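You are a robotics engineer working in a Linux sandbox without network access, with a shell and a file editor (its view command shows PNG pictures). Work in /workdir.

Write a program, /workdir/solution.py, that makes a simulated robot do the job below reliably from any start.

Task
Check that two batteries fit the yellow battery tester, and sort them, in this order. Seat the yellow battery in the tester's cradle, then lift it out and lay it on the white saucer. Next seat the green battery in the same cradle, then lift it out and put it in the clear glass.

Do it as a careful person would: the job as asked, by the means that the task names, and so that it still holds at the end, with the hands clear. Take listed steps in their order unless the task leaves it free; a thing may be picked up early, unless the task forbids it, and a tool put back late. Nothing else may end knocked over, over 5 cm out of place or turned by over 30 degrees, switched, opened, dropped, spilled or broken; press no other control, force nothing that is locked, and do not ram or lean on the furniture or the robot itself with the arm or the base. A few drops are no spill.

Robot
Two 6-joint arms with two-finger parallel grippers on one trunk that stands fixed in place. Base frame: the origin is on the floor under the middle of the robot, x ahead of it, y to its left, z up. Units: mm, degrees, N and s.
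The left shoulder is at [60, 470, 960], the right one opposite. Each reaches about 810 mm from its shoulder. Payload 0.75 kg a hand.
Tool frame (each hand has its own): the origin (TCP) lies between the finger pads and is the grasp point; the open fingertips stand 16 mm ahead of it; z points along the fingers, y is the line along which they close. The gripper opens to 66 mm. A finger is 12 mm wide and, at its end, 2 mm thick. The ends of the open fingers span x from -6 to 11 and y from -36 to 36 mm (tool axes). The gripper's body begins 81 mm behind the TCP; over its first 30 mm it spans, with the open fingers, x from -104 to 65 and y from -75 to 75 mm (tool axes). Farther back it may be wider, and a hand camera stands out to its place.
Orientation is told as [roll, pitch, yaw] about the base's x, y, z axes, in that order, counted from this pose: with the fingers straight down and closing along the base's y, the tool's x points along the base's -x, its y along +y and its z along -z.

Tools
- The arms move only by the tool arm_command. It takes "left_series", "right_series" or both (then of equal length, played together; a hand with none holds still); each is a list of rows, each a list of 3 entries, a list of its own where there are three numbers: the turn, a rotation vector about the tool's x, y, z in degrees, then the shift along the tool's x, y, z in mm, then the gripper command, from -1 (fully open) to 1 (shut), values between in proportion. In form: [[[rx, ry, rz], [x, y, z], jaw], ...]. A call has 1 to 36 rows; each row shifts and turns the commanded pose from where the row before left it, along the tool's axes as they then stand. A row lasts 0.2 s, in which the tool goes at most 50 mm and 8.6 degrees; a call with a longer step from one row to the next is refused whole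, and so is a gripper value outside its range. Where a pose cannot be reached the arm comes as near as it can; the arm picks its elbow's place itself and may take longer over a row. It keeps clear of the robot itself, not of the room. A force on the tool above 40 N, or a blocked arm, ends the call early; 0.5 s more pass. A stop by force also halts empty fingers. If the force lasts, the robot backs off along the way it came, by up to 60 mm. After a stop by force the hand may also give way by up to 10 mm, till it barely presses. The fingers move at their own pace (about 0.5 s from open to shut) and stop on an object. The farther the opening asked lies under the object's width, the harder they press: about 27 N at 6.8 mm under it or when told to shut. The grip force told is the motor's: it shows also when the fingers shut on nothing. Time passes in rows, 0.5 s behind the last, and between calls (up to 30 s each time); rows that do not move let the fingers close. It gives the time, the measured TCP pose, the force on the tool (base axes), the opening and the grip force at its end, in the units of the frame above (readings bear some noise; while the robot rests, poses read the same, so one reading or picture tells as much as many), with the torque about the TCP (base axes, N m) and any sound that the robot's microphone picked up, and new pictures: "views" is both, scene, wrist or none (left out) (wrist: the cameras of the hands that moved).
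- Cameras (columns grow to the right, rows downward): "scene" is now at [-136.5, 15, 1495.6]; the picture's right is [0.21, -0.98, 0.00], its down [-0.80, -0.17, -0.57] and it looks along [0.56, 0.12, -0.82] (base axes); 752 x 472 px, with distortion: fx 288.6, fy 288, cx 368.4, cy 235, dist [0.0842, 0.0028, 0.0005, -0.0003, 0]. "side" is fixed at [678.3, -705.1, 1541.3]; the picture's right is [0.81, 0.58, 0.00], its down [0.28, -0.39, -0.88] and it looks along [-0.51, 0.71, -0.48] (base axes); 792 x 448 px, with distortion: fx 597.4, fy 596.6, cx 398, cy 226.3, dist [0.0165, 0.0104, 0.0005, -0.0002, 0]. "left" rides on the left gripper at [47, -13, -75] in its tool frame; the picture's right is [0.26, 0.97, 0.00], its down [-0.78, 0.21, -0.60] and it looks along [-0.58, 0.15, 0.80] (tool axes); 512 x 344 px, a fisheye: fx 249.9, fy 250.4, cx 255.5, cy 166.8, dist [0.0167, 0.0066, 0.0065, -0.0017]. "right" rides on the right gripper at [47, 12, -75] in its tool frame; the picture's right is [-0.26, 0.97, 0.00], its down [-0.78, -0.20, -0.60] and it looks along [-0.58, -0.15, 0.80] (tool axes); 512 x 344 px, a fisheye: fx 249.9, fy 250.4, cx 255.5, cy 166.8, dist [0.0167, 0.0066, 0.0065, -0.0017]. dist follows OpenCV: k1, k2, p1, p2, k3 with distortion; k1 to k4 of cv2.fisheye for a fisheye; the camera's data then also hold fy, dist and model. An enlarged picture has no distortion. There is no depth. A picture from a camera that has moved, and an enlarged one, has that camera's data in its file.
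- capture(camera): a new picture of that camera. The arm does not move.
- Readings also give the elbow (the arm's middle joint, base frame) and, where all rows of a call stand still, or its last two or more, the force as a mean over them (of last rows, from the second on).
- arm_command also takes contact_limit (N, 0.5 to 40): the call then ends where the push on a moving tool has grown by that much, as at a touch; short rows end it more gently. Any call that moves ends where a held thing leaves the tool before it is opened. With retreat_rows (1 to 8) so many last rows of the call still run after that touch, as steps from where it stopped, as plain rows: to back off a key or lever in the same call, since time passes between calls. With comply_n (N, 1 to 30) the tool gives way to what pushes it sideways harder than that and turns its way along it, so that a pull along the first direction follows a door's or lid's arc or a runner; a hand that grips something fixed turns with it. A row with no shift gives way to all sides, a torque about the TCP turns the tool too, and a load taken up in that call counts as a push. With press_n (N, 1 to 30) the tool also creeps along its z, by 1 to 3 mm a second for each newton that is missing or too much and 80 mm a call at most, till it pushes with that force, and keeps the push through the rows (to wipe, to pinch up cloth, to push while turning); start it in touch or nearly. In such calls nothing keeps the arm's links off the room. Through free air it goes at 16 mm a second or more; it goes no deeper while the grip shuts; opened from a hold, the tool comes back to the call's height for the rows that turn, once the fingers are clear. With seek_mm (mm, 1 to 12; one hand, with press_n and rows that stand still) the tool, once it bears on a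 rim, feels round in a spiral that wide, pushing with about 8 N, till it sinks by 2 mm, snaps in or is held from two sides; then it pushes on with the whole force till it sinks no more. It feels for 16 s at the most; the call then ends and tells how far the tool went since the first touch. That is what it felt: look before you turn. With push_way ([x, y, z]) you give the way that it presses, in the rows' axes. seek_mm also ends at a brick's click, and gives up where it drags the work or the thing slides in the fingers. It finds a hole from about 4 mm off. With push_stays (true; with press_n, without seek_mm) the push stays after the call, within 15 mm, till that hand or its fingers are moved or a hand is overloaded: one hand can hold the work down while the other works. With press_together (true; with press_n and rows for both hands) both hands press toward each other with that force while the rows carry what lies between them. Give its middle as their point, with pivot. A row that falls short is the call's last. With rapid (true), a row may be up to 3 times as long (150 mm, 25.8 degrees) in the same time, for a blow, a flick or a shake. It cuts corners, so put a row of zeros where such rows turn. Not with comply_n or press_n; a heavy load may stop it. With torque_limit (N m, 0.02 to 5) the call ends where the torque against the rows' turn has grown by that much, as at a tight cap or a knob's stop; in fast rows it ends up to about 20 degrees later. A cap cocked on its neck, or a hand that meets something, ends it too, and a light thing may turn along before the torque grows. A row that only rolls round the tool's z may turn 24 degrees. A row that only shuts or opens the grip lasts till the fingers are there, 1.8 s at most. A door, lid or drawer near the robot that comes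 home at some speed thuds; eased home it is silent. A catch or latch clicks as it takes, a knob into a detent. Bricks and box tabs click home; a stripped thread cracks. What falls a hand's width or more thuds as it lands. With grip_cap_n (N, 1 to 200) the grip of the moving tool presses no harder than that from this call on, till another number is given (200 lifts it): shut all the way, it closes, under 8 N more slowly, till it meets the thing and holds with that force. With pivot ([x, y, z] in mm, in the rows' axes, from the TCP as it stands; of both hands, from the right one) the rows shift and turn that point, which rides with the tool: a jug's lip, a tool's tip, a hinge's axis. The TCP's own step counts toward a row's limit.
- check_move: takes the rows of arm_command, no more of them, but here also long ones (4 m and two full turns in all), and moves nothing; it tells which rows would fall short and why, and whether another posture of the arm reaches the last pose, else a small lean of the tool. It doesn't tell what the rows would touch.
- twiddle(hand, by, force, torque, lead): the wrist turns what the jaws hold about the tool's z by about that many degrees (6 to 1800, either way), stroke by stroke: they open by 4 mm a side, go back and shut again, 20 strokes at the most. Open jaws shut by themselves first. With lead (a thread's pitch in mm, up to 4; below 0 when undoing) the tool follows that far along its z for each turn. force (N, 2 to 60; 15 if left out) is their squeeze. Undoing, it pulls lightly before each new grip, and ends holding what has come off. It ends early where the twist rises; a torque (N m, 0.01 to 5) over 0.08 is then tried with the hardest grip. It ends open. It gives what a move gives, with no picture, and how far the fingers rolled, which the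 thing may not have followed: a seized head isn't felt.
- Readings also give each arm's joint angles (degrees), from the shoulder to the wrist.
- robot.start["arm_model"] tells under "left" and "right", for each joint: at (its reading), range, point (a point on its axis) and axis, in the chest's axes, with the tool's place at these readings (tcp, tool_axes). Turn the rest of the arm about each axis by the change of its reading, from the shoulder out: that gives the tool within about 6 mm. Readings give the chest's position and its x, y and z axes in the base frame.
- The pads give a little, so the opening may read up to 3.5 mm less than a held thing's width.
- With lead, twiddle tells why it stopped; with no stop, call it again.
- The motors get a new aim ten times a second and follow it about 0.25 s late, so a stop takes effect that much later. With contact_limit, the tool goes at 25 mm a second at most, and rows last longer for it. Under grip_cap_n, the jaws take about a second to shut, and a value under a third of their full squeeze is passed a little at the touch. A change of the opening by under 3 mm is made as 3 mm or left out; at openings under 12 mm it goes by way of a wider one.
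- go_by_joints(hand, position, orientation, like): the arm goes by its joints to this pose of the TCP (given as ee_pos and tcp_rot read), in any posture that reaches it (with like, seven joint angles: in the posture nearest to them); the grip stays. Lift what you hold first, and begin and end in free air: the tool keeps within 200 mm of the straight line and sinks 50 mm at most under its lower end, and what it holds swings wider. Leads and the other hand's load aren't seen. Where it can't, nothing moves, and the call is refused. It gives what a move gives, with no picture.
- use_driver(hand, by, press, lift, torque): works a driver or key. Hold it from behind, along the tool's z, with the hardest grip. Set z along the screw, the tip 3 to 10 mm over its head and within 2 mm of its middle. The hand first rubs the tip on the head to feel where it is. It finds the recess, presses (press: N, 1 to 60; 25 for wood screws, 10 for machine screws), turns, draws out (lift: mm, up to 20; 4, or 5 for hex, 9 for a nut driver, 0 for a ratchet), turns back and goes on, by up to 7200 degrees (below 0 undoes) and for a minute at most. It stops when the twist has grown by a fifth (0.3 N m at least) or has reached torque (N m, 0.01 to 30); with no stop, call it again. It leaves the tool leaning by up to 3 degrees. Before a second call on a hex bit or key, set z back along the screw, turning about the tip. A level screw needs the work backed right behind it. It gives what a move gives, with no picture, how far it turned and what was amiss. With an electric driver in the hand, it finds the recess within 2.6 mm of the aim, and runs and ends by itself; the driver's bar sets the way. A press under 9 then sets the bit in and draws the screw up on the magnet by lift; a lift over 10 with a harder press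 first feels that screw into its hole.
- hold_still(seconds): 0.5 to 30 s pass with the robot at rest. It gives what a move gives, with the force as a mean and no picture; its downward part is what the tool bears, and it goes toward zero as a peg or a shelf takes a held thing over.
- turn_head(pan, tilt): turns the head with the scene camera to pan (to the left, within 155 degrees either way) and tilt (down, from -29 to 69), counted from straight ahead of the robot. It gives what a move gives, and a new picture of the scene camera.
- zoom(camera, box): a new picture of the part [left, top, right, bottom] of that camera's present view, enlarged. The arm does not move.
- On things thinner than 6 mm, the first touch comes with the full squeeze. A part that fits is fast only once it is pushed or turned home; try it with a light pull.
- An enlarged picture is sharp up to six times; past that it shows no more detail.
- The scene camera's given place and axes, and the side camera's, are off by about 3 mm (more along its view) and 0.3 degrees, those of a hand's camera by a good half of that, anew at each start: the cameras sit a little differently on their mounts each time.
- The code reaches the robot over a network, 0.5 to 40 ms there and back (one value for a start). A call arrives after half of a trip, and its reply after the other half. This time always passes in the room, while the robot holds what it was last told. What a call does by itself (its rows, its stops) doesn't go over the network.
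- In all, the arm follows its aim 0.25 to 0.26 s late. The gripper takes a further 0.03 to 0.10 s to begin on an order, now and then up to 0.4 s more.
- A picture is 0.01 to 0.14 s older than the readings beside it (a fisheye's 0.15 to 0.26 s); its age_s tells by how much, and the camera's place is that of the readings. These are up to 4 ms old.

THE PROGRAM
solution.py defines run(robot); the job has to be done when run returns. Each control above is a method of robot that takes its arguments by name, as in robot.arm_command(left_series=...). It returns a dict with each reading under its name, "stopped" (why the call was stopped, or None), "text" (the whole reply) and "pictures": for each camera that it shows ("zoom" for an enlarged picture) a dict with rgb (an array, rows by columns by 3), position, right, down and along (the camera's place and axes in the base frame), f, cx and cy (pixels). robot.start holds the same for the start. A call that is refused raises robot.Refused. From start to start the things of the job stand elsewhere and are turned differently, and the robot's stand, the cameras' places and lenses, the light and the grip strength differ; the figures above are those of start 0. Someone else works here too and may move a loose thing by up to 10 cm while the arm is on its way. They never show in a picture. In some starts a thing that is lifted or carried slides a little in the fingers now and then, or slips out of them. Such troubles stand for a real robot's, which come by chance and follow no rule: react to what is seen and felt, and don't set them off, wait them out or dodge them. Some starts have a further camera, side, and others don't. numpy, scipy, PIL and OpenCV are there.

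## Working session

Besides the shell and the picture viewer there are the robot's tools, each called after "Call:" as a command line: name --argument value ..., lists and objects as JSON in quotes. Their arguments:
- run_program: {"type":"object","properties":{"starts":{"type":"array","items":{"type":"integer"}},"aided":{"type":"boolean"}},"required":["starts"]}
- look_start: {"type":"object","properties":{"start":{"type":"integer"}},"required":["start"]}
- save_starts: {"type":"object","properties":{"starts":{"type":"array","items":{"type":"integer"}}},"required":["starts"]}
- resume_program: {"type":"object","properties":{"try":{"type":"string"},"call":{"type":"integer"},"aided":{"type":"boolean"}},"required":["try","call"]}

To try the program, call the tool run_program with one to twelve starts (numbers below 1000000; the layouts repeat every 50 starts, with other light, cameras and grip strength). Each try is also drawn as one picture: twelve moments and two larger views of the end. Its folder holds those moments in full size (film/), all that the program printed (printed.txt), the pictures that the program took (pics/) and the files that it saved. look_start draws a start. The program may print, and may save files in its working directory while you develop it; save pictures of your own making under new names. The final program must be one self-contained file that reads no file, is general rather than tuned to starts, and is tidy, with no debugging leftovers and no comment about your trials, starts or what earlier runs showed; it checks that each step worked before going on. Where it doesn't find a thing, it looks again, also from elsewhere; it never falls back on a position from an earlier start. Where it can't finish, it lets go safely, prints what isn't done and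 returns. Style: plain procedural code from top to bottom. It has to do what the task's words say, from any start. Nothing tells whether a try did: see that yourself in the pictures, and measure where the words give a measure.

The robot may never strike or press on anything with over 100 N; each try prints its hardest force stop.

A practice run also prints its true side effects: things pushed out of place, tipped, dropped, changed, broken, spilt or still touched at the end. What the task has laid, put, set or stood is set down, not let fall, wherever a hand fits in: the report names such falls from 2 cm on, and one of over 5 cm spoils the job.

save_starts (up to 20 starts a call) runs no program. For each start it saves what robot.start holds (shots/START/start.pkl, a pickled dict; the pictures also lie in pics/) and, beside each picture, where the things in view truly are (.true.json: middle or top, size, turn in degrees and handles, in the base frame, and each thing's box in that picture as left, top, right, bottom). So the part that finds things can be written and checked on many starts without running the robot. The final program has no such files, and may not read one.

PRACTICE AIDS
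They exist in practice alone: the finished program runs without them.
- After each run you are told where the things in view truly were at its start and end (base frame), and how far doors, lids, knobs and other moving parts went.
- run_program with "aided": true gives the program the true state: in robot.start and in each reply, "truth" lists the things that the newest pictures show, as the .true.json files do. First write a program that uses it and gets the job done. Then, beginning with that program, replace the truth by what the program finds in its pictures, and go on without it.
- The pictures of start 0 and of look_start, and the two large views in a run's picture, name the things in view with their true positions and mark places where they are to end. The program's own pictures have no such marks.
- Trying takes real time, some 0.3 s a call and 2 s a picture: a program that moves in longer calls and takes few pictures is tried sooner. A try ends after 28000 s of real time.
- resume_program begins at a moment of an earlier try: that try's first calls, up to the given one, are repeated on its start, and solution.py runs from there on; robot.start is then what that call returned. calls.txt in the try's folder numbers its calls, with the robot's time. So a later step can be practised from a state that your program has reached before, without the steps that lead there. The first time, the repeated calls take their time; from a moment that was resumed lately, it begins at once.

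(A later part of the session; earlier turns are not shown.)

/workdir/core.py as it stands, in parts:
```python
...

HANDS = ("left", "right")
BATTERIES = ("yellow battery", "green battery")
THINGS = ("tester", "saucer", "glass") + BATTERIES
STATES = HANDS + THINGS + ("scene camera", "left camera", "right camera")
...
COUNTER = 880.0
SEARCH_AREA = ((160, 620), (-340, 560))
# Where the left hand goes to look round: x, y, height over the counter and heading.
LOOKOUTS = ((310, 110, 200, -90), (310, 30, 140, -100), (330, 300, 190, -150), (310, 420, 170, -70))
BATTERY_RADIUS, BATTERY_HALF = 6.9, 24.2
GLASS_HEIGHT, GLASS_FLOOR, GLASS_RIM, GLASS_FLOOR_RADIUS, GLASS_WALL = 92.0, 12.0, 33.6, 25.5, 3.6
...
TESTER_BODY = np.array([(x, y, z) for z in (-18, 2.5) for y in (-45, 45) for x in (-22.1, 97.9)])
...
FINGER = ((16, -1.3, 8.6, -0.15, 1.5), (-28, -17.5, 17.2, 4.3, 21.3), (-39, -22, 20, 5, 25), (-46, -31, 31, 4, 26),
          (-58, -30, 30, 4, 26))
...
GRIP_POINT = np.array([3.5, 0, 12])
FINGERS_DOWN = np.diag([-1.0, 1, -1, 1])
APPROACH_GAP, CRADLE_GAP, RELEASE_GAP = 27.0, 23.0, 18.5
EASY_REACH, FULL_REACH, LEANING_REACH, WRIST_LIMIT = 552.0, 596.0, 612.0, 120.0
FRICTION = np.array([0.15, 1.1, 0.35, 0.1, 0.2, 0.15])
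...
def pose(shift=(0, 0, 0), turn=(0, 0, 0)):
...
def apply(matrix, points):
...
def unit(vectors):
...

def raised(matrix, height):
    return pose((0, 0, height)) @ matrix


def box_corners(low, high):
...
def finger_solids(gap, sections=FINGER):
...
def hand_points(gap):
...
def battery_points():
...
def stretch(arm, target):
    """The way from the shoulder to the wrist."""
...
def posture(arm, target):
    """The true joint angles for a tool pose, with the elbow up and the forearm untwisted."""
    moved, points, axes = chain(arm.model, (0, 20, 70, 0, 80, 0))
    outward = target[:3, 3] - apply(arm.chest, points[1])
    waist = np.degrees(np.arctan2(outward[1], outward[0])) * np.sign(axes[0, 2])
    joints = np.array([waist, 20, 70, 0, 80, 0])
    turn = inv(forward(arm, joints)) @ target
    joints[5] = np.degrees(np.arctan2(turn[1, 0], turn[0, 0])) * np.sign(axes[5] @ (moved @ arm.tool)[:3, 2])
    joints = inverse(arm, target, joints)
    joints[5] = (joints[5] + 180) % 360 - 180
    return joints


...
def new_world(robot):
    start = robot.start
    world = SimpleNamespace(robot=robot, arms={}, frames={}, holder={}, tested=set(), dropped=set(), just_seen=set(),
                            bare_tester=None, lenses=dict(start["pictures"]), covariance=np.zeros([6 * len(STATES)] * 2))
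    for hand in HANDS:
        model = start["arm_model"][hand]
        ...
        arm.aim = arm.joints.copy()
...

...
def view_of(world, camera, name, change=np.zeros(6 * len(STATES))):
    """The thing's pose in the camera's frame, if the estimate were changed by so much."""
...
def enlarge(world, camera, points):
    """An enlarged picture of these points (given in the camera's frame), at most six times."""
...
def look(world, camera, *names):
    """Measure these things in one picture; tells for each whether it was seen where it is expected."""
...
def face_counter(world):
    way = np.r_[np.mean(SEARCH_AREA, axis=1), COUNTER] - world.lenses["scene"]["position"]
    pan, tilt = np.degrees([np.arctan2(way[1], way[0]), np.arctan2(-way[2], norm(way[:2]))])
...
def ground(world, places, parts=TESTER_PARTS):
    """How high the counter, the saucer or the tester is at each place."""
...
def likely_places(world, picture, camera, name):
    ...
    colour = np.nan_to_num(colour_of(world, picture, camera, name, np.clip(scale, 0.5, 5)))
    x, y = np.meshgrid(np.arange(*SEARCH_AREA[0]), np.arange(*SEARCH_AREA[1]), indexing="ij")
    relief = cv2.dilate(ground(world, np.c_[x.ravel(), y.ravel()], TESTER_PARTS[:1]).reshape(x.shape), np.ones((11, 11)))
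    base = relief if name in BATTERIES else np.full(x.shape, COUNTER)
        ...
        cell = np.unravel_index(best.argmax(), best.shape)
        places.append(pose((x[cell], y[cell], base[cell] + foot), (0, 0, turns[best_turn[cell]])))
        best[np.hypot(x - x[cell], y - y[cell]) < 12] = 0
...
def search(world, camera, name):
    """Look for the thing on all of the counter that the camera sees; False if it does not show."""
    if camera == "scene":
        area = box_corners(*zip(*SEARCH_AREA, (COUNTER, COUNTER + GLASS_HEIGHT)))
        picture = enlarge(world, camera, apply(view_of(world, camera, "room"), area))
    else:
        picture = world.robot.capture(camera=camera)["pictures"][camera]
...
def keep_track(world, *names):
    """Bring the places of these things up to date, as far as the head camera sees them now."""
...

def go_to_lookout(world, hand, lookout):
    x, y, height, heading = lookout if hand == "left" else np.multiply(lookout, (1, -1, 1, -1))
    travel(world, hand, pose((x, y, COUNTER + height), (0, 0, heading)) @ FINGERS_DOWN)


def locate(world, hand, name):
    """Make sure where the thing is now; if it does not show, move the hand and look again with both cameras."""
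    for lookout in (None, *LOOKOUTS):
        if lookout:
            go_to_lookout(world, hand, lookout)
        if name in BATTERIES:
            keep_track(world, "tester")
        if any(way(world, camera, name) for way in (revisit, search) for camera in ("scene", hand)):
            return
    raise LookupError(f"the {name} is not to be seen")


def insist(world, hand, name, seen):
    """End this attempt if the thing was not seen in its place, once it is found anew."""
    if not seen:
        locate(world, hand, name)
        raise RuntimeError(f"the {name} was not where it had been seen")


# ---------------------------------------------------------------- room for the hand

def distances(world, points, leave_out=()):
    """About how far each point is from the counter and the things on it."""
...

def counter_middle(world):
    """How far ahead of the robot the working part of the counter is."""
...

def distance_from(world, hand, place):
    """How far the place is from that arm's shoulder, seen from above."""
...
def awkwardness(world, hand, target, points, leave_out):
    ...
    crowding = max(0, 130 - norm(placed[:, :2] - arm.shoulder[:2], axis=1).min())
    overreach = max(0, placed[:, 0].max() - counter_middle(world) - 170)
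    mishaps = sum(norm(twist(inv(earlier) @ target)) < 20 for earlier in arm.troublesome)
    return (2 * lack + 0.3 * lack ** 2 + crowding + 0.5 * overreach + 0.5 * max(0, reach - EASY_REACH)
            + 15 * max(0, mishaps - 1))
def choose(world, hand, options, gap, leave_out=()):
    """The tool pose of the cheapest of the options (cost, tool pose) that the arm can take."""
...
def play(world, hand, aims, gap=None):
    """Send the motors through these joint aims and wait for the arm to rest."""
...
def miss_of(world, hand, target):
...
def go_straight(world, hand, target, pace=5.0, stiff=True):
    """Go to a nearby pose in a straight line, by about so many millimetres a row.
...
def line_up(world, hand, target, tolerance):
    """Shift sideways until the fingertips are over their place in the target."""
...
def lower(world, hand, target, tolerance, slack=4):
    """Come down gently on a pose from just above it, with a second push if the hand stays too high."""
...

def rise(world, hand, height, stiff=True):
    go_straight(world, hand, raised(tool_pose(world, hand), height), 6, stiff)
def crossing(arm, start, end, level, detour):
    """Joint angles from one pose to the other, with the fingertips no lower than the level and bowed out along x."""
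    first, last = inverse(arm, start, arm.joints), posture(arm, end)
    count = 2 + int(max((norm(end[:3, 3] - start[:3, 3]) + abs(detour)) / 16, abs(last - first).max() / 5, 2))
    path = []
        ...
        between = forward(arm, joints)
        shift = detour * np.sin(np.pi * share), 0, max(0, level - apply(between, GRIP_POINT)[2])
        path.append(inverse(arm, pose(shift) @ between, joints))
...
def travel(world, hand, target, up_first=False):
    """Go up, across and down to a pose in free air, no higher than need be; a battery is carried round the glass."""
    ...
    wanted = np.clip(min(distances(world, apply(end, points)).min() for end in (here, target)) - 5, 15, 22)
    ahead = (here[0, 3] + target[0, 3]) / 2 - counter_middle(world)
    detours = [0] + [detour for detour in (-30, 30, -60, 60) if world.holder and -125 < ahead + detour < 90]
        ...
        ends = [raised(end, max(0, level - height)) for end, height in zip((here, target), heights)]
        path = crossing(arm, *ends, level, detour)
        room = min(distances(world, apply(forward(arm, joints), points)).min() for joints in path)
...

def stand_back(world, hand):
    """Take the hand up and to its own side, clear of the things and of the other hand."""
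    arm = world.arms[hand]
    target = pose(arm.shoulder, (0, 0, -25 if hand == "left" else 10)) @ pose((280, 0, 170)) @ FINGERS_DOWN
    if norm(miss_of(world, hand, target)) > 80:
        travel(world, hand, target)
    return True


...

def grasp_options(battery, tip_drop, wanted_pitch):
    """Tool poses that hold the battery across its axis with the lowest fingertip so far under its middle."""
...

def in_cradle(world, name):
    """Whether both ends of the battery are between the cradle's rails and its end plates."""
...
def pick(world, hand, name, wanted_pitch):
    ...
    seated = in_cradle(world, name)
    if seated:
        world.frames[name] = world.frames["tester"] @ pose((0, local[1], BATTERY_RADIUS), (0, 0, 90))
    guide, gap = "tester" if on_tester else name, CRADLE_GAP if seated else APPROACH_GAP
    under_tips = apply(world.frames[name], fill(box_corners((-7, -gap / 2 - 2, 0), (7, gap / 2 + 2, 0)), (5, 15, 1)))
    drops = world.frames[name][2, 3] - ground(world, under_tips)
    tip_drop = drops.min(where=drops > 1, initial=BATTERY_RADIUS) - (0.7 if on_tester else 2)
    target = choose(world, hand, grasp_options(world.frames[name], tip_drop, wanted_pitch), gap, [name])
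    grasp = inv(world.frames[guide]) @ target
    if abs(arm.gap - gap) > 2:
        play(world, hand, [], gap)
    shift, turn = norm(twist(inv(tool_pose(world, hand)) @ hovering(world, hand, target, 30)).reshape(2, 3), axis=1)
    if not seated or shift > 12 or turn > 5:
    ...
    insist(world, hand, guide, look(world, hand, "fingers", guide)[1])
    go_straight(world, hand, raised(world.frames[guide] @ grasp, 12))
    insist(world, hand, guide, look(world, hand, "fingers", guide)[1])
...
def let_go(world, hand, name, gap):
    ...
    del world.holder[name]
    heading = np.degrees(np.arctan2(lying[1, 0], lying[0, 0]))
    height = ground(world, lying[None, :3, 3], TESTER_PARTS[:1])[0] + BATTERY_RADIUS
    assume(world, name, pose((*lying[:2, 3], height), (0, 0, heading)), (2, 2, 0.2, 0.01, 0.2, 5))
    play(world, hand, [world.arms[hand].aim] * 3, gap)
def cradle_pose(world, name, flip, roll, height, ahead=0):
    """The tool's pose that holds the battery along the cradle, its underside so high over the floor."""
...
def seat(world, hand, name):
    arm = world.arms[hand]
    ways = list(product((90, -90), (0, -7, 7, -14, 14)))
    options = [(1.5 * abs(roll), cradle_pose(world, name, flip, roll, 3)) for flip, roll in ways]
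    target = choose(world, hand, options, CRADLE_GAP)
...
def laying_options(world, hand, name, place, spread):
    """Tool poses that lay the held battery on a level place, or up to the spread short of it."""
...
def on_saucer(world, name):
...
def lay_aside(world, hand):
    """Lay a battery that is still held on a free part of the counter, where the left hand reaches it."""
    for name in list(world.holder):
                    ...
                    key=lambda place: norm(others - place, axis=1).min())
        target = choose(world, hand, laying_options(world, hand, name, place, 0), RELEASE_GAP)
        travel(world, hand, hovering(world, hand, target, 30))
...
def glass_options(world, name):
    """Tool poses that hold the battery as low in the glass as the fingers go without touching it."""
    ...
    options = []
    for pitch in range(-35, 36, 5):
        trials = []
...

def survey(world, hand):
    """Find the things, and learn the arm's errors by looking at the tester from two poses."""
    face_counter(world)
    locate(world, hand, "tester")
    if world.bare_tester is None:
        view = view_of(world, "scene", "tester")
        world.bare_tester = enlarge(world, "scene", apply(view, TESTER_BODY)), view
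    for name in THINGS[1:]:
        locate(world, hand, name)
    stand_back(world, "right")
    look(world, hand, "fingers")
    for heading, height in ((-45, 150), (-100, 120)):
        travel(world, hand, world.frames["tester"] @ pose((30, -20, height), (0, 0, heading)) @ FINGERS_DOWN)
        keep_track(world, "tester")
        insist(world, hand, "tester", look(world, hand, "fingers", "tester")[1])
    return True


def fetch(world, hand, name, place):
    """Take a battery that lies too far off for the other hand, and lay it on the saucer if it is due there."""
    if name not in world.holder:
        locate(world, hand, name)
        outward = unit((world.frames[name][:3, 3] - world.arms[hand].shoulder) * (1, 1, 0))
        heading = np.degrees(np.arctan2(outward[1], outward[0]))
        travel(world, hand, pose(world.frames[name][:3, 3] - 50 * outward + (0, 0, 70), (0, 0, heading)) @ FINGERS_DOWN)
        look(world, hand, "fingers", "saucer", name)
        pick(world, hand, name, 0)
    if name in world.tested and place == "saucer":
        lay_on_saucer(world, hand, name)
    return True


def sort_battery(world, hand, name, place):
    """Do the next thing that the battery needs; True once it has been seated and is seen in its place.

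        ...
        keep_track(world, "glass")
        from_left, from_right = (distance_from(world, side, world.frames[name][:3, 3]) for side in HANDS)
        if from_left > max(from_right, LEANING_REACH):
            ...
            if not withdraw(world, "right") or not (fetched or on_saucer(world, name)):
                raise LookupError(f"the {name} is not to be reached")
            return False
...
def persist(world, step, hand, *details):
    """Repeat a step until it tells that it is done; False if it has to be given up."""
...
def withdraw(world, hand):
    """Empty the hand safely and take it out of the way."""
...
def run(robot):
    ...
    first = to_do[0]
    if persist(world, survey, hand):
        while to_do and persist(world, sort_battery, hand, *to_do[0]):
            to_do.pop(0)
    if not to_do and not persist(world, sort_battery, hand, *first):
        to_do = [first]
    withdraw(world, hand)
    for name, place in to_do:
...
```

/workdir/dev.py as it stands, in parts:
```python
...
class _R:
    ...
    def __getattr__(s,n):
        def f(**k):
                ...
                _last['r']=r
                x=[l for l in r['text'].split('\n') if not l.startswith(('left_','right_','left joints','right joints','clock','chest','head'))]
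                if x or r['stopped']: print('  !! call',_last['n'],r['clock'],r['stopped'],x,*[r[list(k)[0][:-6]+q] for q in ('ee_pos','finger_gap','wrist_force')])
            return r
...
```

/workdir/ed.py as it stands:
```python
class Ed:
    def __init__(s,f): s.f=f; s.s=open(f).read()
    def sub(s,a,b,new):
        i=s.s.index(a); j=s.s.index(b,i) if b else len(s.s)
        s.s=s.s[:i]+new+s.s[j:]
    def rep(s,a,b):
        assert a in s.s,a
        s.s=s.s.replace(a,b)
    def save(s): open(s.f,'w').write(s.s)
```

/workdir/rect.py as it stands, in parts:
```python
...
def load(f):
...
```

View /workdir/v/a.png

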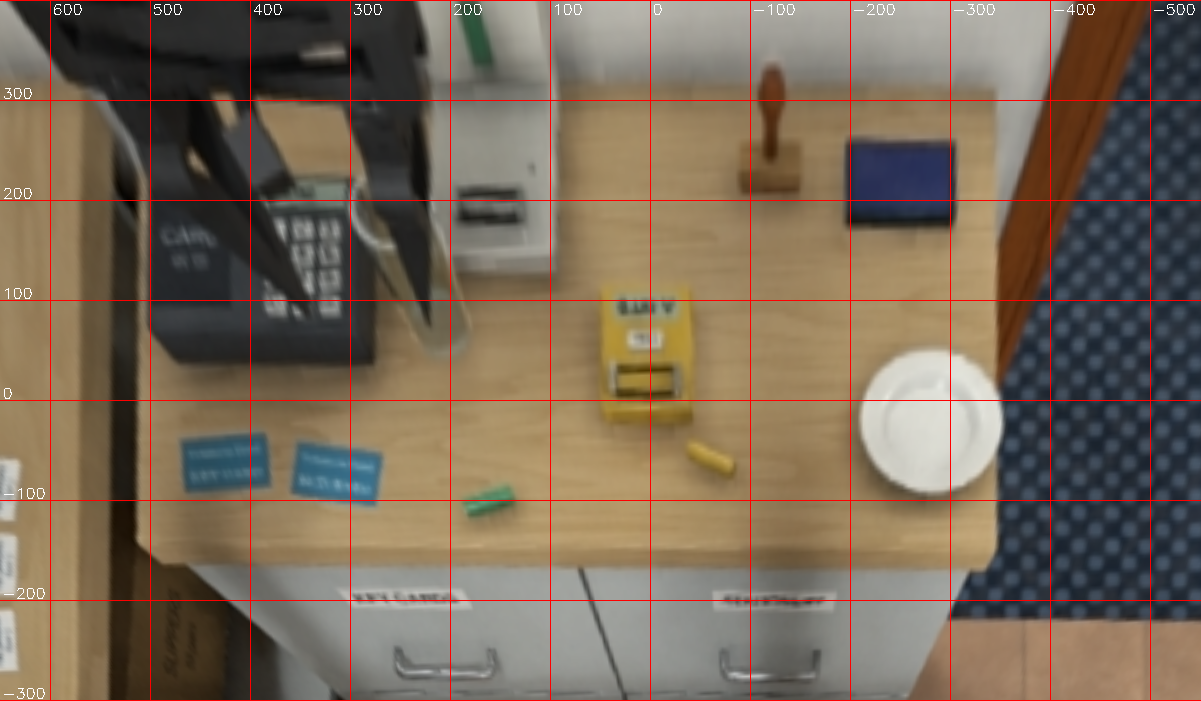

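```bash
cd /workdir && python - <<'E'
from ed import Ed
e=Ed('core.py')
e.sub('SEARCH_AREA = ','BATTERY_RADIUS,','''# Where the tester is looked for, in the base's axes, and where the other things are, in the tester's.
ROBOT_AREA, COUNTER_AREA = ((160, 820), (-400, 560)), ((-180, 240), (-400, 400))
# Where the left hand goes to look round: x and y from the middle of the area's near edge, height, and turn of the wrist.
LOOKOUTS = ((130, -20, 200, -35), (130, -150, 150, -40), (150, 150, 190, -115), (130, 270, 170, -60))
''')
e.rep('APPROACH_GAP, CRADLE_GAP, RELEASE_GAP = 27.0, 23.0, 18.5\n','''APPROACH_GAP, CRADLE_GAP, RELEASE_GAP, LOOSE_GAP = 27.0, 23.0, 18.5, 16.5
# How far the hand may roll about a battery's axis; in the wide rolls its lower finger scoops along the ground.
SLIGHT_ROLLS, WIDE_ROLLS = (0, -7, 7, -15, 15), (-20, 20, -25, 25, -30, 30, -35, 35, -40, 40)
''')
e.rep('''def raised(matrix, height):''','''def heading_of(vector):
    return np.degrees(np.arctan2(vector[1], vector[0]))


def raised(matrix, height):''')
e.rep('''    outward = target[:3, 3] - apply(arm.chest, points[1])
    waist = np.degrees(np.arctan2(outward[1], outward[0])) * np.sign(axes[0, 2])
''','''    waist = heading_of(target[:3, 3] - apply(arm.chest, points[1])) * np.sign(axes[0, 2])
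''')
e.rep('np.degrees(np.arctan2(turn[1, 0], turn[0, 0]))','heading_of(turn[:, 0])')
e.rep('''                            bare_tester=None, lenses=dict(start["pictures"]), covariance=np.zeros([6 * len(STATES)] * 2))
''','''                            counter=np.eye(4), area=ROBOT_AREA, bare_tester=None, lenses=dict(start["pictures"]),
                            covariance=np.zeros([6 * len(STATES)] * 2))
''')
e.rep('np.mean(SEARCH_AREA, axis=1), COUNTER]','np.mean(ROBOT_AREA, axis=1), COUNTER]')
e.rep('''    x, y = np.meshgrid(np.arange(*SEARCH_AREA[0]), np.arange(*SEARCH_AREA[1]), indexing="ij")
''','''    x, y = apply(world.counter, np.dstack(np.meshgrid(*(range(*span) for span in world.area), 0))).T[:2]
''')
e.rep('''base[cell] + foot), (0, 0, turns[best_turn[cell]])))''','''base[cell] + foot), (0, 0, heading)))''')
e.rep('''        places.append(pose((x[cell]''','''        heading = heading_of(world.counter[:, 0]) + turns[best_turn[cell]]
        places.append(pose((x[cell]''')
e.rep('''        area = box_corners(*zip(*SEARCH_AREA, (COUNTER, COUNTER + GLASS_HEIGHT)))
        picture = enlarge(world, camera, apply(view_of(world, camera, "room"), area))
''','''        area = box_corners(*zip(*world.area, (COUNTER, COUNTER + GLASS_HEIGHT)))
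        picture = enlarge(world, camera, apply(view_of(world, camera, "room") @ world.counter, area))
''')
e.sub('def go_to_lookout','def insist','''def go_to_lookout(world, hand, lookout):
    x, y, height, turn = lookout
    place = world.area[0][0] + x, np.mean(world.area[1]) + SIDES[hand] * y, COUNTER + height
    travel(world, hand, overlooking(world, hand, apply(world.counter, place), turn))


def shows(world, hand, name):
    """Whether the head's camera or the hand's sees the thing now, in its place or elsewhere."""
    if name in BATTERIES:
        keep_track(world, "tester")
    return any(way(world, camera, name) for way in (revisit, search) for camera in ("scene", hand))


def locate(world, hand, name):
    """Make sure where the thing is now; if it does not show, move the hand and look again."""
    for lookout in LOOKOUTS:
        if shows(world, hand, name):
            return
        go_to_lookout(world, hand, lookout)
    if shows(world, hand, name):
        return
    stand_back(world, hand)
    if not shows(world, hand, name):
        raise LookupError(f"the {name} is not to be seen")


''')
e.rep('''HANDS = ("left", "right")
''','''HANDS = ("left", "right")
SIDES = {"left": 1, "right": -1}
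''')
e.sub('def counter_middle','def distance_from','''def overreach(world, points):
    """How far the points go beyond the working part of the counter, toward the wall."""
    return max(0, apply(inv(world.counter), points)[:, 0].max() - world.area[0][1] + 70)


''')
e.rep('''    overreach = max(0, placed[:, 0].max() - counter_middle(world) - 170)
''','')
e.rep('0.5 * overreach + 0.5','0.5 * overreach(world, placed) + 0.5')
e.rep('''def rise(world''','''def overlooking(world, hand, place, turn):
    """A pose with the fingers down at the place, or as near as the arm easily gets; the turn is mirrored on the right."""
    way = stretch(world.arms[hand], pose(place) @ FINGERS_DOWN)
    excess = max(0, norm(way[:2]) - np.sqrt(EASY_REACH ** 2 - way[2] ** 2))
    return pose(place - excess * unit(way * (1, 1, 0)), (0, 0, heading_of(way) + SIDES[hand] * turn)) @ FINGERS_DOWN


def rise(world''')
e.rep('no lower than the level and bowed out along x."""','no lower than the level and bowed out by the detour."""')
e.rep('+ abs(detour)) / 16','+ norm(detour)) / 16')
e.rep('shift = detour * np.sin(np.pi * share), 0, max(0, level - apply(between, GRIP_POINT)[2])','shift = detour * np.sin(np.pi * share) + (0, 0, max(0, level - apply(between, GRIP_POINT)[2]))')
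e.rep('ahead = (here[0, 3] + target[0, 3]) / 2 - counter_middle(world)','ahead = (inv(world.counter) @ (here + target) / 2)[0, 3]')
e.rep('crossing(arm, *ends, level, detour)','crossing(arm, *ends, level, detour * world.counter[:3, 0])')
e.sub('def stand_back','    if norm(miss_of(world, hand, target)) > 80','''def stand_back(world, hand):
    """Take the hand up and to its own side, clear of the things, the wall and the other hand."""
    arm = world.arms[hand]
    for swing in range(10, 71, 15):
        target = pose(arm.shoulder, (0, 0, -SIDES[hand] * swing)) @ pose((280, 0, 170)) @ FINGERS_DOWN
        if not overreach(world, apply(target, hand_points(arm.gap))):
            break
''')
e.sub('def grasp_options','def in_cradle','''def roll_cost(roll):
    return 1.2 * abs(roll) + 0.012 * roll ** 2


def grasp_options(battery, tip_drop, wanted_pitch):
    """Tool poses that hold the battery across its axis with the lowest fingertip so far under its middle, or scooping."""
    axis = battery[:3, 0]
    tips = np.vstack([solid[:4] for solid in finger_solids(2 * BATTERY_RADIUS, FINGER[:2])])
    leans = list(product(SLIGHT_ROLLS, (0, -3.5, 3.5), [tip_drop])) if tip_drop > 3 else [(0, 0, tip_drop)]
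    leans += [(roll, 0, BATTERY_RADIUS - 0.5) for roll in WIDE_ROLLS]
    options = []
    for flip, pitch, (roll, aside, drop) in product((0, 180), range(-40, 41, 5), leans):
        along = pose(turn=(0, 0, heading_of(axis) + flip))
        target = along @ pose(turn=(roll, 0, 0)) @ pose(turn=(0, pitch, 0)) @ FINGERS_DOWN
        # A leaning hand that is to lower the battery end first takes it near the other end.
        off_middle = np.sign(pitch) * 15 * np.sign(axis @ along[:3, 0]) if wanted_pitch else 0
        turned = apply(target, tips)
        lowest = np.r_[turned.mean(axis=0)[:2], turned[:, 2].min()]
        sideways = along[:3, 1] * (np.clip(drop * np.tan(np.radians(roll)), -3, 3) + aside)
        target[:3, 3] = battery[:3, 3] + off_middle * axis + sideways - (0, 0, drop) - lowest
        options.append((0.8 * abs(abs(pitch) - wanted_pitch) + roll_cost(roll) + 3 * abs(aside), target))
    return options


''')
e.rep('''    grasp = inv(world.frames[guide]) @ target
''','''    grasp = inv(world.frames[guide]) @ target
    scooping = abs(target[2, 1]) > np.sin(np.radians(max(SLIGHT_ROLLS) + 1))
    gap = APPROACH_GAP if scooping else gap
''')
e.rep('''    if seated:
        line_up(world, hand, world.frames[guide] @ grasp, 0.9)
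        go_straight(world, hand, raised(world.frames[guide] @ grasp, -3), pace=2.5)
    else:
        lower(world, hand, world.frames[guide] @ grasp, 1.5, slack=2.2)
''','''    if seated or scooping:
        line_up(world, hand, world.frames[guide] @ grasp, 0.9)
        go_straight(world, hand, raised(world.frames[guide] @ grasp, -3), pace=2.5)
    else:
        lower(world, hand, world.frames[guide] @ grasp, 1.5, slack=2.2)
    if scooping:
        play(world, hand, [arm.aim] * 3, LOOSE_GAP)
''')
e.rep('raised(world.frames[guide] @ grasp, 12))','raised(world.frames[guide] @ grasp, 18 if scooping else 12))')
e.rep('''    heading = np.degrees(np.arctan2(lying[1, 0], lying[0, 0]))
''','')
e.rep('height), (0, 0, heading)), (2, 2','height), (0, 0, heading_of(lying[:, 0]))), (2, 2')
e.rep('product((90, -90), (0, -7, 7, -14, 14))','product((90, -90), SLIGHT_ROLLS + WIDE_ROLLS)')
e.rep('(1.5 * abs(roll), cradle_pose','(roll_cost(roll), cradle_pose')
e.sub('''    """Lay a battery that is still held''','''        target = choose(world, hand, laying_options(world, hand, name, place, 0)''','''    """Lay a battery that is still held on a free part of the counter, if possible where both hands reach it."""
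    for name in list(world.holder):
        places = apply(world.counter, list(product((-70, -105), range(-260, 121, 20), [COUNTER])))
        others = [world.frames[other][:3, 3] for other in THINGS if other in world.frames and other != name]
        place = max(places, key=lambda place: min(130, norm(others - place, axis=1).min())
                    - 0.4 * max(550, *(distance_from(world, side, place) for side in HANDS)))
''')
e.rep('for pitch in range(-35, 36, 5):','for pitch in range(-50, 51, 5):')
e.sub('def survey','def fetch','''def survey(world, hand):
    """Find the tester, which tells how the counter runs; then take the hands out of the view and find the rest."""
    face_counter(world)
    if not any(search(world, camera, "tester") for camera in ("scene", *HANDS)):
        locate(world, hand, "tester")
    tester = world.frames["tester"]
    world.counter = pose((*tester[:2, 3], 0), (0, 0, (heading_of(tester[:, 0]) + 90) % 180 - 90))
    world.area = COUNTER_AREA
    for side in HANDS:
        stand_back(world, side)
    keep_track(world, "tester")
    view = view_of(world, "scene", "tester")
    world.bare_tester = enlarge(world, "scene", apply(view, TESTER_BODY)), view
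    for name in THINGS[1:]:
        locate(world, hand, name)
    return True


def nearer_hand(world, *names):
    """The hand that has the shorter way to the farthest of these things."""
    return min(HANDS, key=lambda hand: max(distance_from(world, hand, world.frames[name][:3, 3]) for name in names))


def calibrate(world, hand):
    """Learn the arm's errors by looking at the tester from two poses."""
    look(world, hand, "fingers")
    for turn, height in ((0, 150), (-55, 120)):
        travel(world, hand, overlooking(world, hand, apply(world.frames["tester"], (30, -20 * SIDES[hand], height)), turn))
        keep_track(world, "tester")
        insist(world, hand, "tester", look(world, hand, "fingers", "tester")[1])
    return True


''')
e.rep('''        heading = np.degrees(np.arctan2(outward[1], outward[0]))
        travel(world, hand, pose(world.frames[name][:3, 3] - 50 * outward + (0, 0, 70), (0, 0, heading)) @ FINGERS_DOWN)
''','''        travel(world, hand, overlooking(world, hand, world.frames[name][:3, 3] - 50 * outward + (0, 0, 70), 0))
''')
e.sub('        from_left, from_right =','                raise LookupError(f"the {name} is not to be reached")','''        helper = nearer_hand(world, name)
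        if helper != hand and distance_from(world, hand, world.frames[name][:3, 3]) > LEANING_REACH and not in_cradle(world, name):
            stand_back(world, hand)
            fetched = persist(world, fetch, helper, name, place)
            if not withdraw(world, helper) or not (fetched or on_saucer(world, name)):
''')
e.rep('''    if persist(world, survey, hand):
        while to_do and persist(world, sort_battery, hand, *to_do[0]):
            to_do.pop(0)
''','''    if persist(world, survey, hand):
        hand = nearer_hand(world, "tester", "glass")
        if persist(world, calibrate, hand):
            while to_do and persist(world, sort_battery, hand, *to_do[0]):
                to_do.pop(0)
''')
e.save()
E
cat > plan.py <<'E'
import pickle,sys,time
from core import *
import core
np.set_printoptions(precision=1,suppress=True,linewidth=200)
def world_for(T,S,G,Y,B):
    s=pickle.load(open('shots/39/start.pkl','rb'))
    w=new_world(SimpleNamespace(start=s))
    w.frames['tester']=pose((T[0],T[1],898),(0,0,T[2])); w.counter=pose((T[0],T[1],0),(0,0,T[2])); w.area=COUNTER_AREA
    w.frames['saucer']=pose((*S,880)); w.frames['glass']=pose((*G,880))
    for n,b in zip(BATTERIES,(Y,B)): w.frames[n]=pose((b[0],b[1],886.9),(0,0,b[2]))
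    return w
def show(t,w,h,o,lift=0):
    a=w.arms[h]; print('  %-8s z'%t,o[:3,2]*100,'roll %.0f'%np.degrees(np.arcsin(o[2,1])),'J',posture(a,o),'reach %.0f'%norm(stretch(a,o)),'%.0f'%norm(stretch(a,raised(o,lift)))); a.joints=posture(a,o)
def plan(w,h):
    for n in BATTERIES:
        t=time.time()
        o=choose(w,h,grasp_options(w.frames[n],4.9,0),27,[n]); show('pick',w,h,o,40)
        w.frames[n]=inv(o)@w.frames[n]; w.holder[n]=h
        held=w.frames[n]; axis=unit(held[:3,0]*(1,0,1)); held[:3,:3],held[1,3]=np.c_[axis,(0,1,0),np.cross(axis,(0,1,0))],0
        ways=list(product((90,-90),SLIGHT_ROLLS+WIDE_ROLLS))
        o=choose(w,h,[(roll_cost(r),cradle_pose(w,n,f,r,3)) for f,r in ways],23); show('seat',w,h,o,20)
        del w.holder[n]; w.frames[n]=w.frames['tester']@pose((0,0,6.9),(0,0,90))
        o=choose(w,h,grasp_options(w.frames[n],2,35*(n[0]=='g')),23,[n]); show('repick',w,h,o,40)
        w.frames[n]=inv(o)@w.frames[n]; w.holder[n]=h
        held=w.frames[n]; axis=unit(held[:3,0]*(1,0,1)); held[:3,:3],held[1,3]=np.c_[axis,(0,1,0),np.cross(axis,(0,1,0))],0
        if n[0]=='y':
            o=choose(w,h,laying_options(w,h,n,apply(w.frames['saucer'],(0,0,5)),22),18.5); show('saucer',w,h,o,35)
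        else:
            o=choose(w,h,glass_options(w,n) if glass_options.__code__.co_argcount==2 else glass_options(w,h,n),18.5,['glass']); P=apply(o@held,battery_points())[:,2]
            show('glass',w,h,o,972-P.min()+20); print('   held',held[:3,3],axis*100,'low %.0f mid %.0f'%(P.min()-892,P.mean()-892))
        w.frames[n]=o@held; del w.holder[n]; print('   t %.1f'%(time.time()-t))
if __name__=='__main__':
    for d in (0,90):
        plan(world_for((567,69,-45),(461,-141),(658,140),(370,-39,21+d),(657,260,41+d)),'left')
E
python plan.py
```

```text
  pick     z [  9.3 -24.2 -96.6] roll -15 J [57.2 42.6 56.6  3.4 66.1 77.2] reach 559 570
  seat     z [ 29.9 -29.9 -90.6] roll -25 J [36.9 46.5 47.9  4.  60.9 80.7] reach 575 580
  repick   z [ 29.9 -29.9 -90.6] roll -25 J [36.9 47.1 47.3  4.  60.9 80.7] reach 576 587
  saucer   z [ 38.8 -59.1 -70.7] roll -45 J [56.3 56.2 39.2  0.5 39.6 86. ] reach 588 594
   t 0.5
  pick     z [ 35.9  -1.9 -93.3] roll -15 J [21.3 48.  47.5 -7.2 64.6 66.2] reach 576 586
  seat     z [ 47.2 -10.6 -87.5] roll -25 J [ 42.6  45.7  50.2 -16.2  59.6  96.1] reach 571 576
  repick   z [ 65.   16.1 -74.2] roll -25 J [ 51.1  52.4  43.2 -40.4  69.2 113.7] reach 583 591
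  glass    z [ 50.  -50.  -70.7] roll 0 J [ 25.1  45.8  46.9  19.7  45.8 151.6] reach 577 599
   held [-9.5  0.  23.4] [-81.9  -0.   57.4] low 31 mid 57
   t 0.3
  pick     z [ 12.3 -31.9 -94. ] roll 0 J [ 57.3  38.9  64.3   4.7  57.3 -13.6] reach 542 553
  seat     z [ 52.3  -3.9 -85.2] roll -25 J [ 44.5  46.6  49.7 -22.8  60.6 101.2] reach 572 577
  repick   z [ 29.9 -29.9 -90.6] roll -25 J [36.9 47.1 47.3  4.  60.9 80.7] reach 576 587
  saucer   z [ 38.8 -59.1 -70.7] roll -45 J [56.3 56.2 39.2  0.5 39.6 86. ] reach 588 594
   t 0.6
  pick     z [ 32.8 -37.7 -86.6] roll 0 J [ 13.5  42.8  60.8  21.3  53.2 135.1] reach 550 559
  seat     z [ 61.2   9.5 -78.5] roll 25 J [ 48.7  49.9  46.6 -35.2  65.1 -69.6] reach 577 581
  repick   z [ 65.   16.1 -74.2] roll -25 J [ 51.1  52.4  43.2 -40.4  69.2 113.7] reach 583 591
  glass    z [ 50.  -50.  -70.7] roll 0 J [ 25.1  45.8  46.9  19.7  45.8 151.6] reach 577 599
   held [-9.5  0.  23.4] [-81.9  -0.   57.4] low 31 mid 57
   t 0.3
```

```bash
cd /workdir && cat > plan2.py <<'E'
from plan import *
n='green battery'
for D in (250,350,450,550,600,640,683,720):
  out=[]
  for sign in (1,-1):
   for P in (20,35):
    w=world_for((567,69,-45),(461,-141),(60+D*.875,470-D*.484),(370,-39,21),(657,260,41))
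    w.frames[n]=pose((0,0,0))
    opts=[o for c,o in grasp_options(w.frames[n],2,P) if c<1e-6]
    held=[inv(o) for o in opts if np.sign(inv(o)[0,3])==sign][0]
    w.frames[n]=held; w.holder[n]='left'
    try:
        o=choose(w,'left',glass_options(w,n),18.5,['glass']); Z=apply(o@held,battery_points())[:,2]; a=w.arms['left']
        out.append('%+d: lean %2.0f low %2.0f mid %2.0f r %3.0f/%3.0f j6 %4.0f'%(sign*P,np.degrees(np.arccos(-o[2,2])),Z.min()-892,Z.mean()-892,norm(stretch(a,o)),norm(stretch(a,raised(o,992-Z.min()))),posture(a,o)[5]))
    except RuntimeError: out.append('%+d: none'%(sign*P))
  print(D,' | '.join(out))
E
python plan2.py
```

```text
250 +20: lean 20 low 20 mid 41 r 283/341 j6   63 | +35: lean 15 low 14 mid 37 r 292/355 j6   57 | -20: lean 15 low 23 mid 44 r 328/378 j6   60 | -35: lean 10 low 16 mid 39 r 324/380 j6   64
350 +20: lean 20 low 20 mid 41 r 363/410 j6   60 | +35: lean 15 low 14 mid 37 r 373/424 j6   55 | -20: lean 15 low 23 mid 44 r 412/453 j6   63 | -35: lean 10 low 16 mid 39 r 408/454 j6   66
450 +20: lean 20 low 20 mid 41 r 451/490 j6   57 | +35: lean 15 low 14 mid 37 r 462/504 j6   52 | -20: lean 15 low 23 mid 44 r 502/536 j6   66 | -35: lean 10 low 16 mid 39 r 505/542 j6   55
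550 +20: lean 20 low 20 mid 41 r 544/576 j6   52 | +35: lean 15 low 14 mid 37 r 548/583 j6   33 | -20: lean 15 low 23 mid 44 r 546/578 j6  145 | -35: lean 15 low 16 mid 40 r 546/581 j6  145
600 +20: lean 25 low 20 mid 43 r 558/589 j6   -1 | +35: lean 25 low 15 mid 40 r 558/592 j6   -1 | -20: lean 25 low 26 mid 49 r 556/585 j6  159 | -35: lean 25 low 20 mid 46 r 556/588 j6  159
640 +20: lean 40 low 25 mid 50 r 551/577 j6   24 | +35: lean 40 low 23 mid 49 r 551/578 j6   24 | -20: lean 40 low 31 mid 56 r 547/572 j6  151 | -35: lean 35 low 25 mid 51 r 563/590 j6  156
683 +20: lean 50 low 30 mid 56 r 558/580 j6   -3 | +35: lean 50 low 29 mid 54 r 559/581 j6   -3 | -20: lean 45 low 33 mid 59 r 573/595 j6  151 | -35: lean 45 low 31 mid 57 r 575/597 j6  151
720 +20: none | +35: none | -20: lean 50 low 61 mid 80 r 587/598 j6   -2 | -35: lean 50 low 62 mid 75 r 586/597 j6   -2
```

```bash
cd /workdir && sed -i "s/'clock','chest','head'))\]/'clock','chest','head','stops so far'))]/" dev.py && sed -i "s/r\['stopped'\],x,\*/r['stopped'],[q for q in x if q!=r['stopped']],*/" dev.py && cat core.py dev.py > solution.py && python -c "import solution"
```

```text
(no output)
```

Call:
run_program --starts '[39,89,139]'

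```text
start 39: the program ran to its end; ended at 64 s after 31 calls; force stops 1, the hardest at 40 N; side effects: none; picture: runs/024_start39/film.png
truly, at the start (base frame, mm): rechargeable battery middle [370.0, -39.0, 887.0], turned 21.0 degrees; battery tester cradle top [567.0, 69.0, 898.0], turned -45.0 degrees; saucer middle [461.0, -141.0, 889.0], turned -146.0 degrees; rechargeable battery middle [657.0, 260.0, 887.0], turned 41.0 degrees; water glass middle [658.0, 140.0, 926.0], turned -157.0 degrees; ink pad middle [543.0, -260.0, 885.0], turned -135.0 degrees; battery test button middle [595.0, 41.0, 900.0], slid to -0.0 (shut 0.0, open 2.0); battery tester middle [594.0, 42.0, 893.0], turned -135.0 degrees
truly, at the end (base frame, mm): rechargeable battery middle [370.0, -39.0, 887.0], turned 21.0 degrees; battery tester cradle top [567.0, 69.0, 898.0], turned -45.0 degrees; saucer middle [461.0, -141.0, 889.0], turned -146.0 degrees; rechargeable battery middle [657.0, 260.0, 887.0], turned 41.0 degrees; water glass middle [658.0, 140.0, 926.0], turned -157.0 degrees; ink pad middle [543.0, -260.0, 885.0], turned -135.0 degrees; battery test button middle [595.0, 41.0, 900.0], slid to -0.0 (shut 0.0, open 2.0); battery tester middle [594.0, 42.0, 893.0], turned -135.0 degrees
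truly, parts that move: battery test button slides from 0 (shut) to 2 (open) mm: -0 at the start, -0 to -0 on the way, -0 at the end; stationery drawer slides from 0 (shut) to 296 (open) mm: 0 at the start, 0 to 0 on the way, 0 at the end
Trying again: stopped in row 10 (left hand): the force on the tool passed its limit at 40 N (the readings are from after the stop) (hand on the other arm); the 
Giving up: the tester is not to be seen
Not done: seating the yellow battery in the tester.
Not done: taking the yellow battery to the saucer.
Not done: seating the green battery in the tester.
Not done: taking the green battery to the glass.

start 89: the program ran to its end; ended at 162 s after 154 calls; force stops 0; side effects: none; picture: runs/024_start89/film.png
truly, at the start (base frame, mm): rechargeable battery middle [370.0, -39.0, 887.0], turned 21.0 degrees; battery tester cradle top [567.0, 69.0, 898.0], turned -45.0 degrees; saucer middle [461.0, -141.0, 889.0], turned -146.0 degrees; rechargeable battery middle [657.0, 260.0, 887.0], turned 41.0 degrees; water glass middle [658.0, 140.0, 926.0], turned -157.0 degrees; ink pad middle [543.0, -260.0, 885.0], turned -135.0 degrees; battery test button middle [595.0, 41.0, 900.0], slid to -0.0 (shut 0.0, open 2.0); battery tester middle [594.0, 42.0, 893.0], turned -135.0 degrees
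truly, at the end (base frame, mm): rechargeable battery middle [370.0, -39.0, 887.0], turned 21.0 degrees; battery tester cradle top [567.0, 69.0, 898.0], turned -45.0 degrees; saucer middle [461.0, -141.0, 889.0], turned -146.0 degrees; rechargeable battery middle [657.0, 260.0, 887.0], turned 41.0 degrees; water glass middle [658.0, 140.0, 926.0], turned -157.0 degrees; ink pad middle [543.0, -260.0, 885.0], turned -135.0 degrees
truly, parts that move: battery test button slides from 0 (shut) to 2 (open) mm: -0 at the start, -0 to -0 on the way, -0 at the end; stationery drawer slides from 0 (shut) to 296 (open) mm: 0 at the start, 0 to 0 on the way, 0 at the end; encoder enter key slides from 0 (shut) to 2 (open) mm: -0 at the start, -0 to -0 on the way, -0 at the end; encoder nine key slides from 0 (shut) to 2 (open) mm: -0 at the start, -0 to -0 on the way, -0 at the end; encoder zero key slides from 0 (shut) to 2 (open) mm: -0 at the start, -0 to -0 on the way, -0 at the end; encoder six key slides from 0 (shut) to 2 (open) mm: -0 at the start, -0 to -0 on the way, -0 at the end; encoder eight key slides from 0 (shut) to 2 (open) mm: -0 at the start, -0 to -0 on the way, -0 at the end
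seen
Trying again: the tester was not where it had been seen
Trying again: the tester was not where it had been seen
Trying again: the tester was not where it had been seen
Trying again: the tester was not where it had been seen
Trying again: the tester was not where it had been seen
Trying again: the tester was not where it had been seen
Trying again: the tester was not where it had been seen
Not done: seating the yellow battery in the tester.
Not done: taking the yellow battery to the saucer.
Not done: seating the green battery in the tester.
Not done: taking the green battery to the glass.

start 139: the program ran to its end; ended at 166 s after 152 calls; force stops 0; side effects: none; picture: runs/024_start139/film.png
truly, at the start (base frame, mm): rechargeable battery middle [370.0, -39.0, 887.0], turned 21.0 degrees; battery tester cradle top [567.0, 69.0, 898.0], turned -45.0 degrees; saucer middle [461.0, -141.0, 889.0], turned -146.0 degrees; rechargeable battery middle [657.0, 260.0, 887.0], turned 41.0 degrees; water glass middle [658.0, 140.0, 926.0], turned -157.0 degrees; ink pad middle [543.0, -260.0, 885.0], turned -135.0 degrees; battery test button middle [595.0, 41.0, 900.0], slid to -0.0 (shut 0.0, open 2.0); battery tester middle [594.0, 42.0, 893.0], turned -135.0 degrees
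truly, at the end (base frame, mm): rechargeable battery middle [370.0, -39.0, 887.0], turned 21.0 degrees; battery tester cradle top [567.0, 69.0, 898.0], turned -45.0 degrees; saucer middle [461.0, -141.0, 889.0], turned -146.0 degrees; rechargeable battery middle [657.0, 260.0, 887.0], turned 41.0 degrees; water glass middle [658.0, 140.0, 926.0], turned -157.0 degrees; ink pad middle [543.0, -260.0, 885.0], turned -135.0 degrees; rubber stamp middle [642.0, -175.0, 914.0], turned -135.0 degrees
truly, parts that move: battery test button slides from 0 (shut) to 2 (open) mm: -0 at the start, -0 to -0 on the way, -0 at the end; stationery drawer slides from 0 (shut) to 296 (open) mm: 0 at the start, 0 to 0 on the way, 0 at the end; encoder enter key slides from 0 (shut) to 2 (open) mm: -0 at the start, -0 to -0 on the way, -0 at the end; encoder nine key slides from 0 (shut) to 2 (open) mm: -0 at the start, -0 to -0 on the way, -0 at the end; encoder zero key slides from 0 (shut) to 2 (open) mm: -0 at the start, -0 to -0 on the way, -0 at the end; encoder six key slides from 0 (shut) to 2 (open) mm: -0 at the start, -0 to -0 on the way, -0 at the end; encoder eight key slides from 0 (shut) to 2 (open) mm: -0 at the start, -0 to -0 on the way, -0 at the end
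seen
Trying again: the tester was not where it had been seen
Trying again: the tester was not where it had been seen
Trying again: the tester was not where it had been seen
Trying again: the tester was not where it had been seen
Trying again: the tester was not where it had been seen
Trying again: the tester was not where it had been seen
Trying again: the tester was not where it had been seen
Not done: seating the yellow battery in the tester.
Not done: taking the yellow battery to the saucer.
Not done: seating the green battery in the tester.
Not done: taking the green battery to the glass.
```

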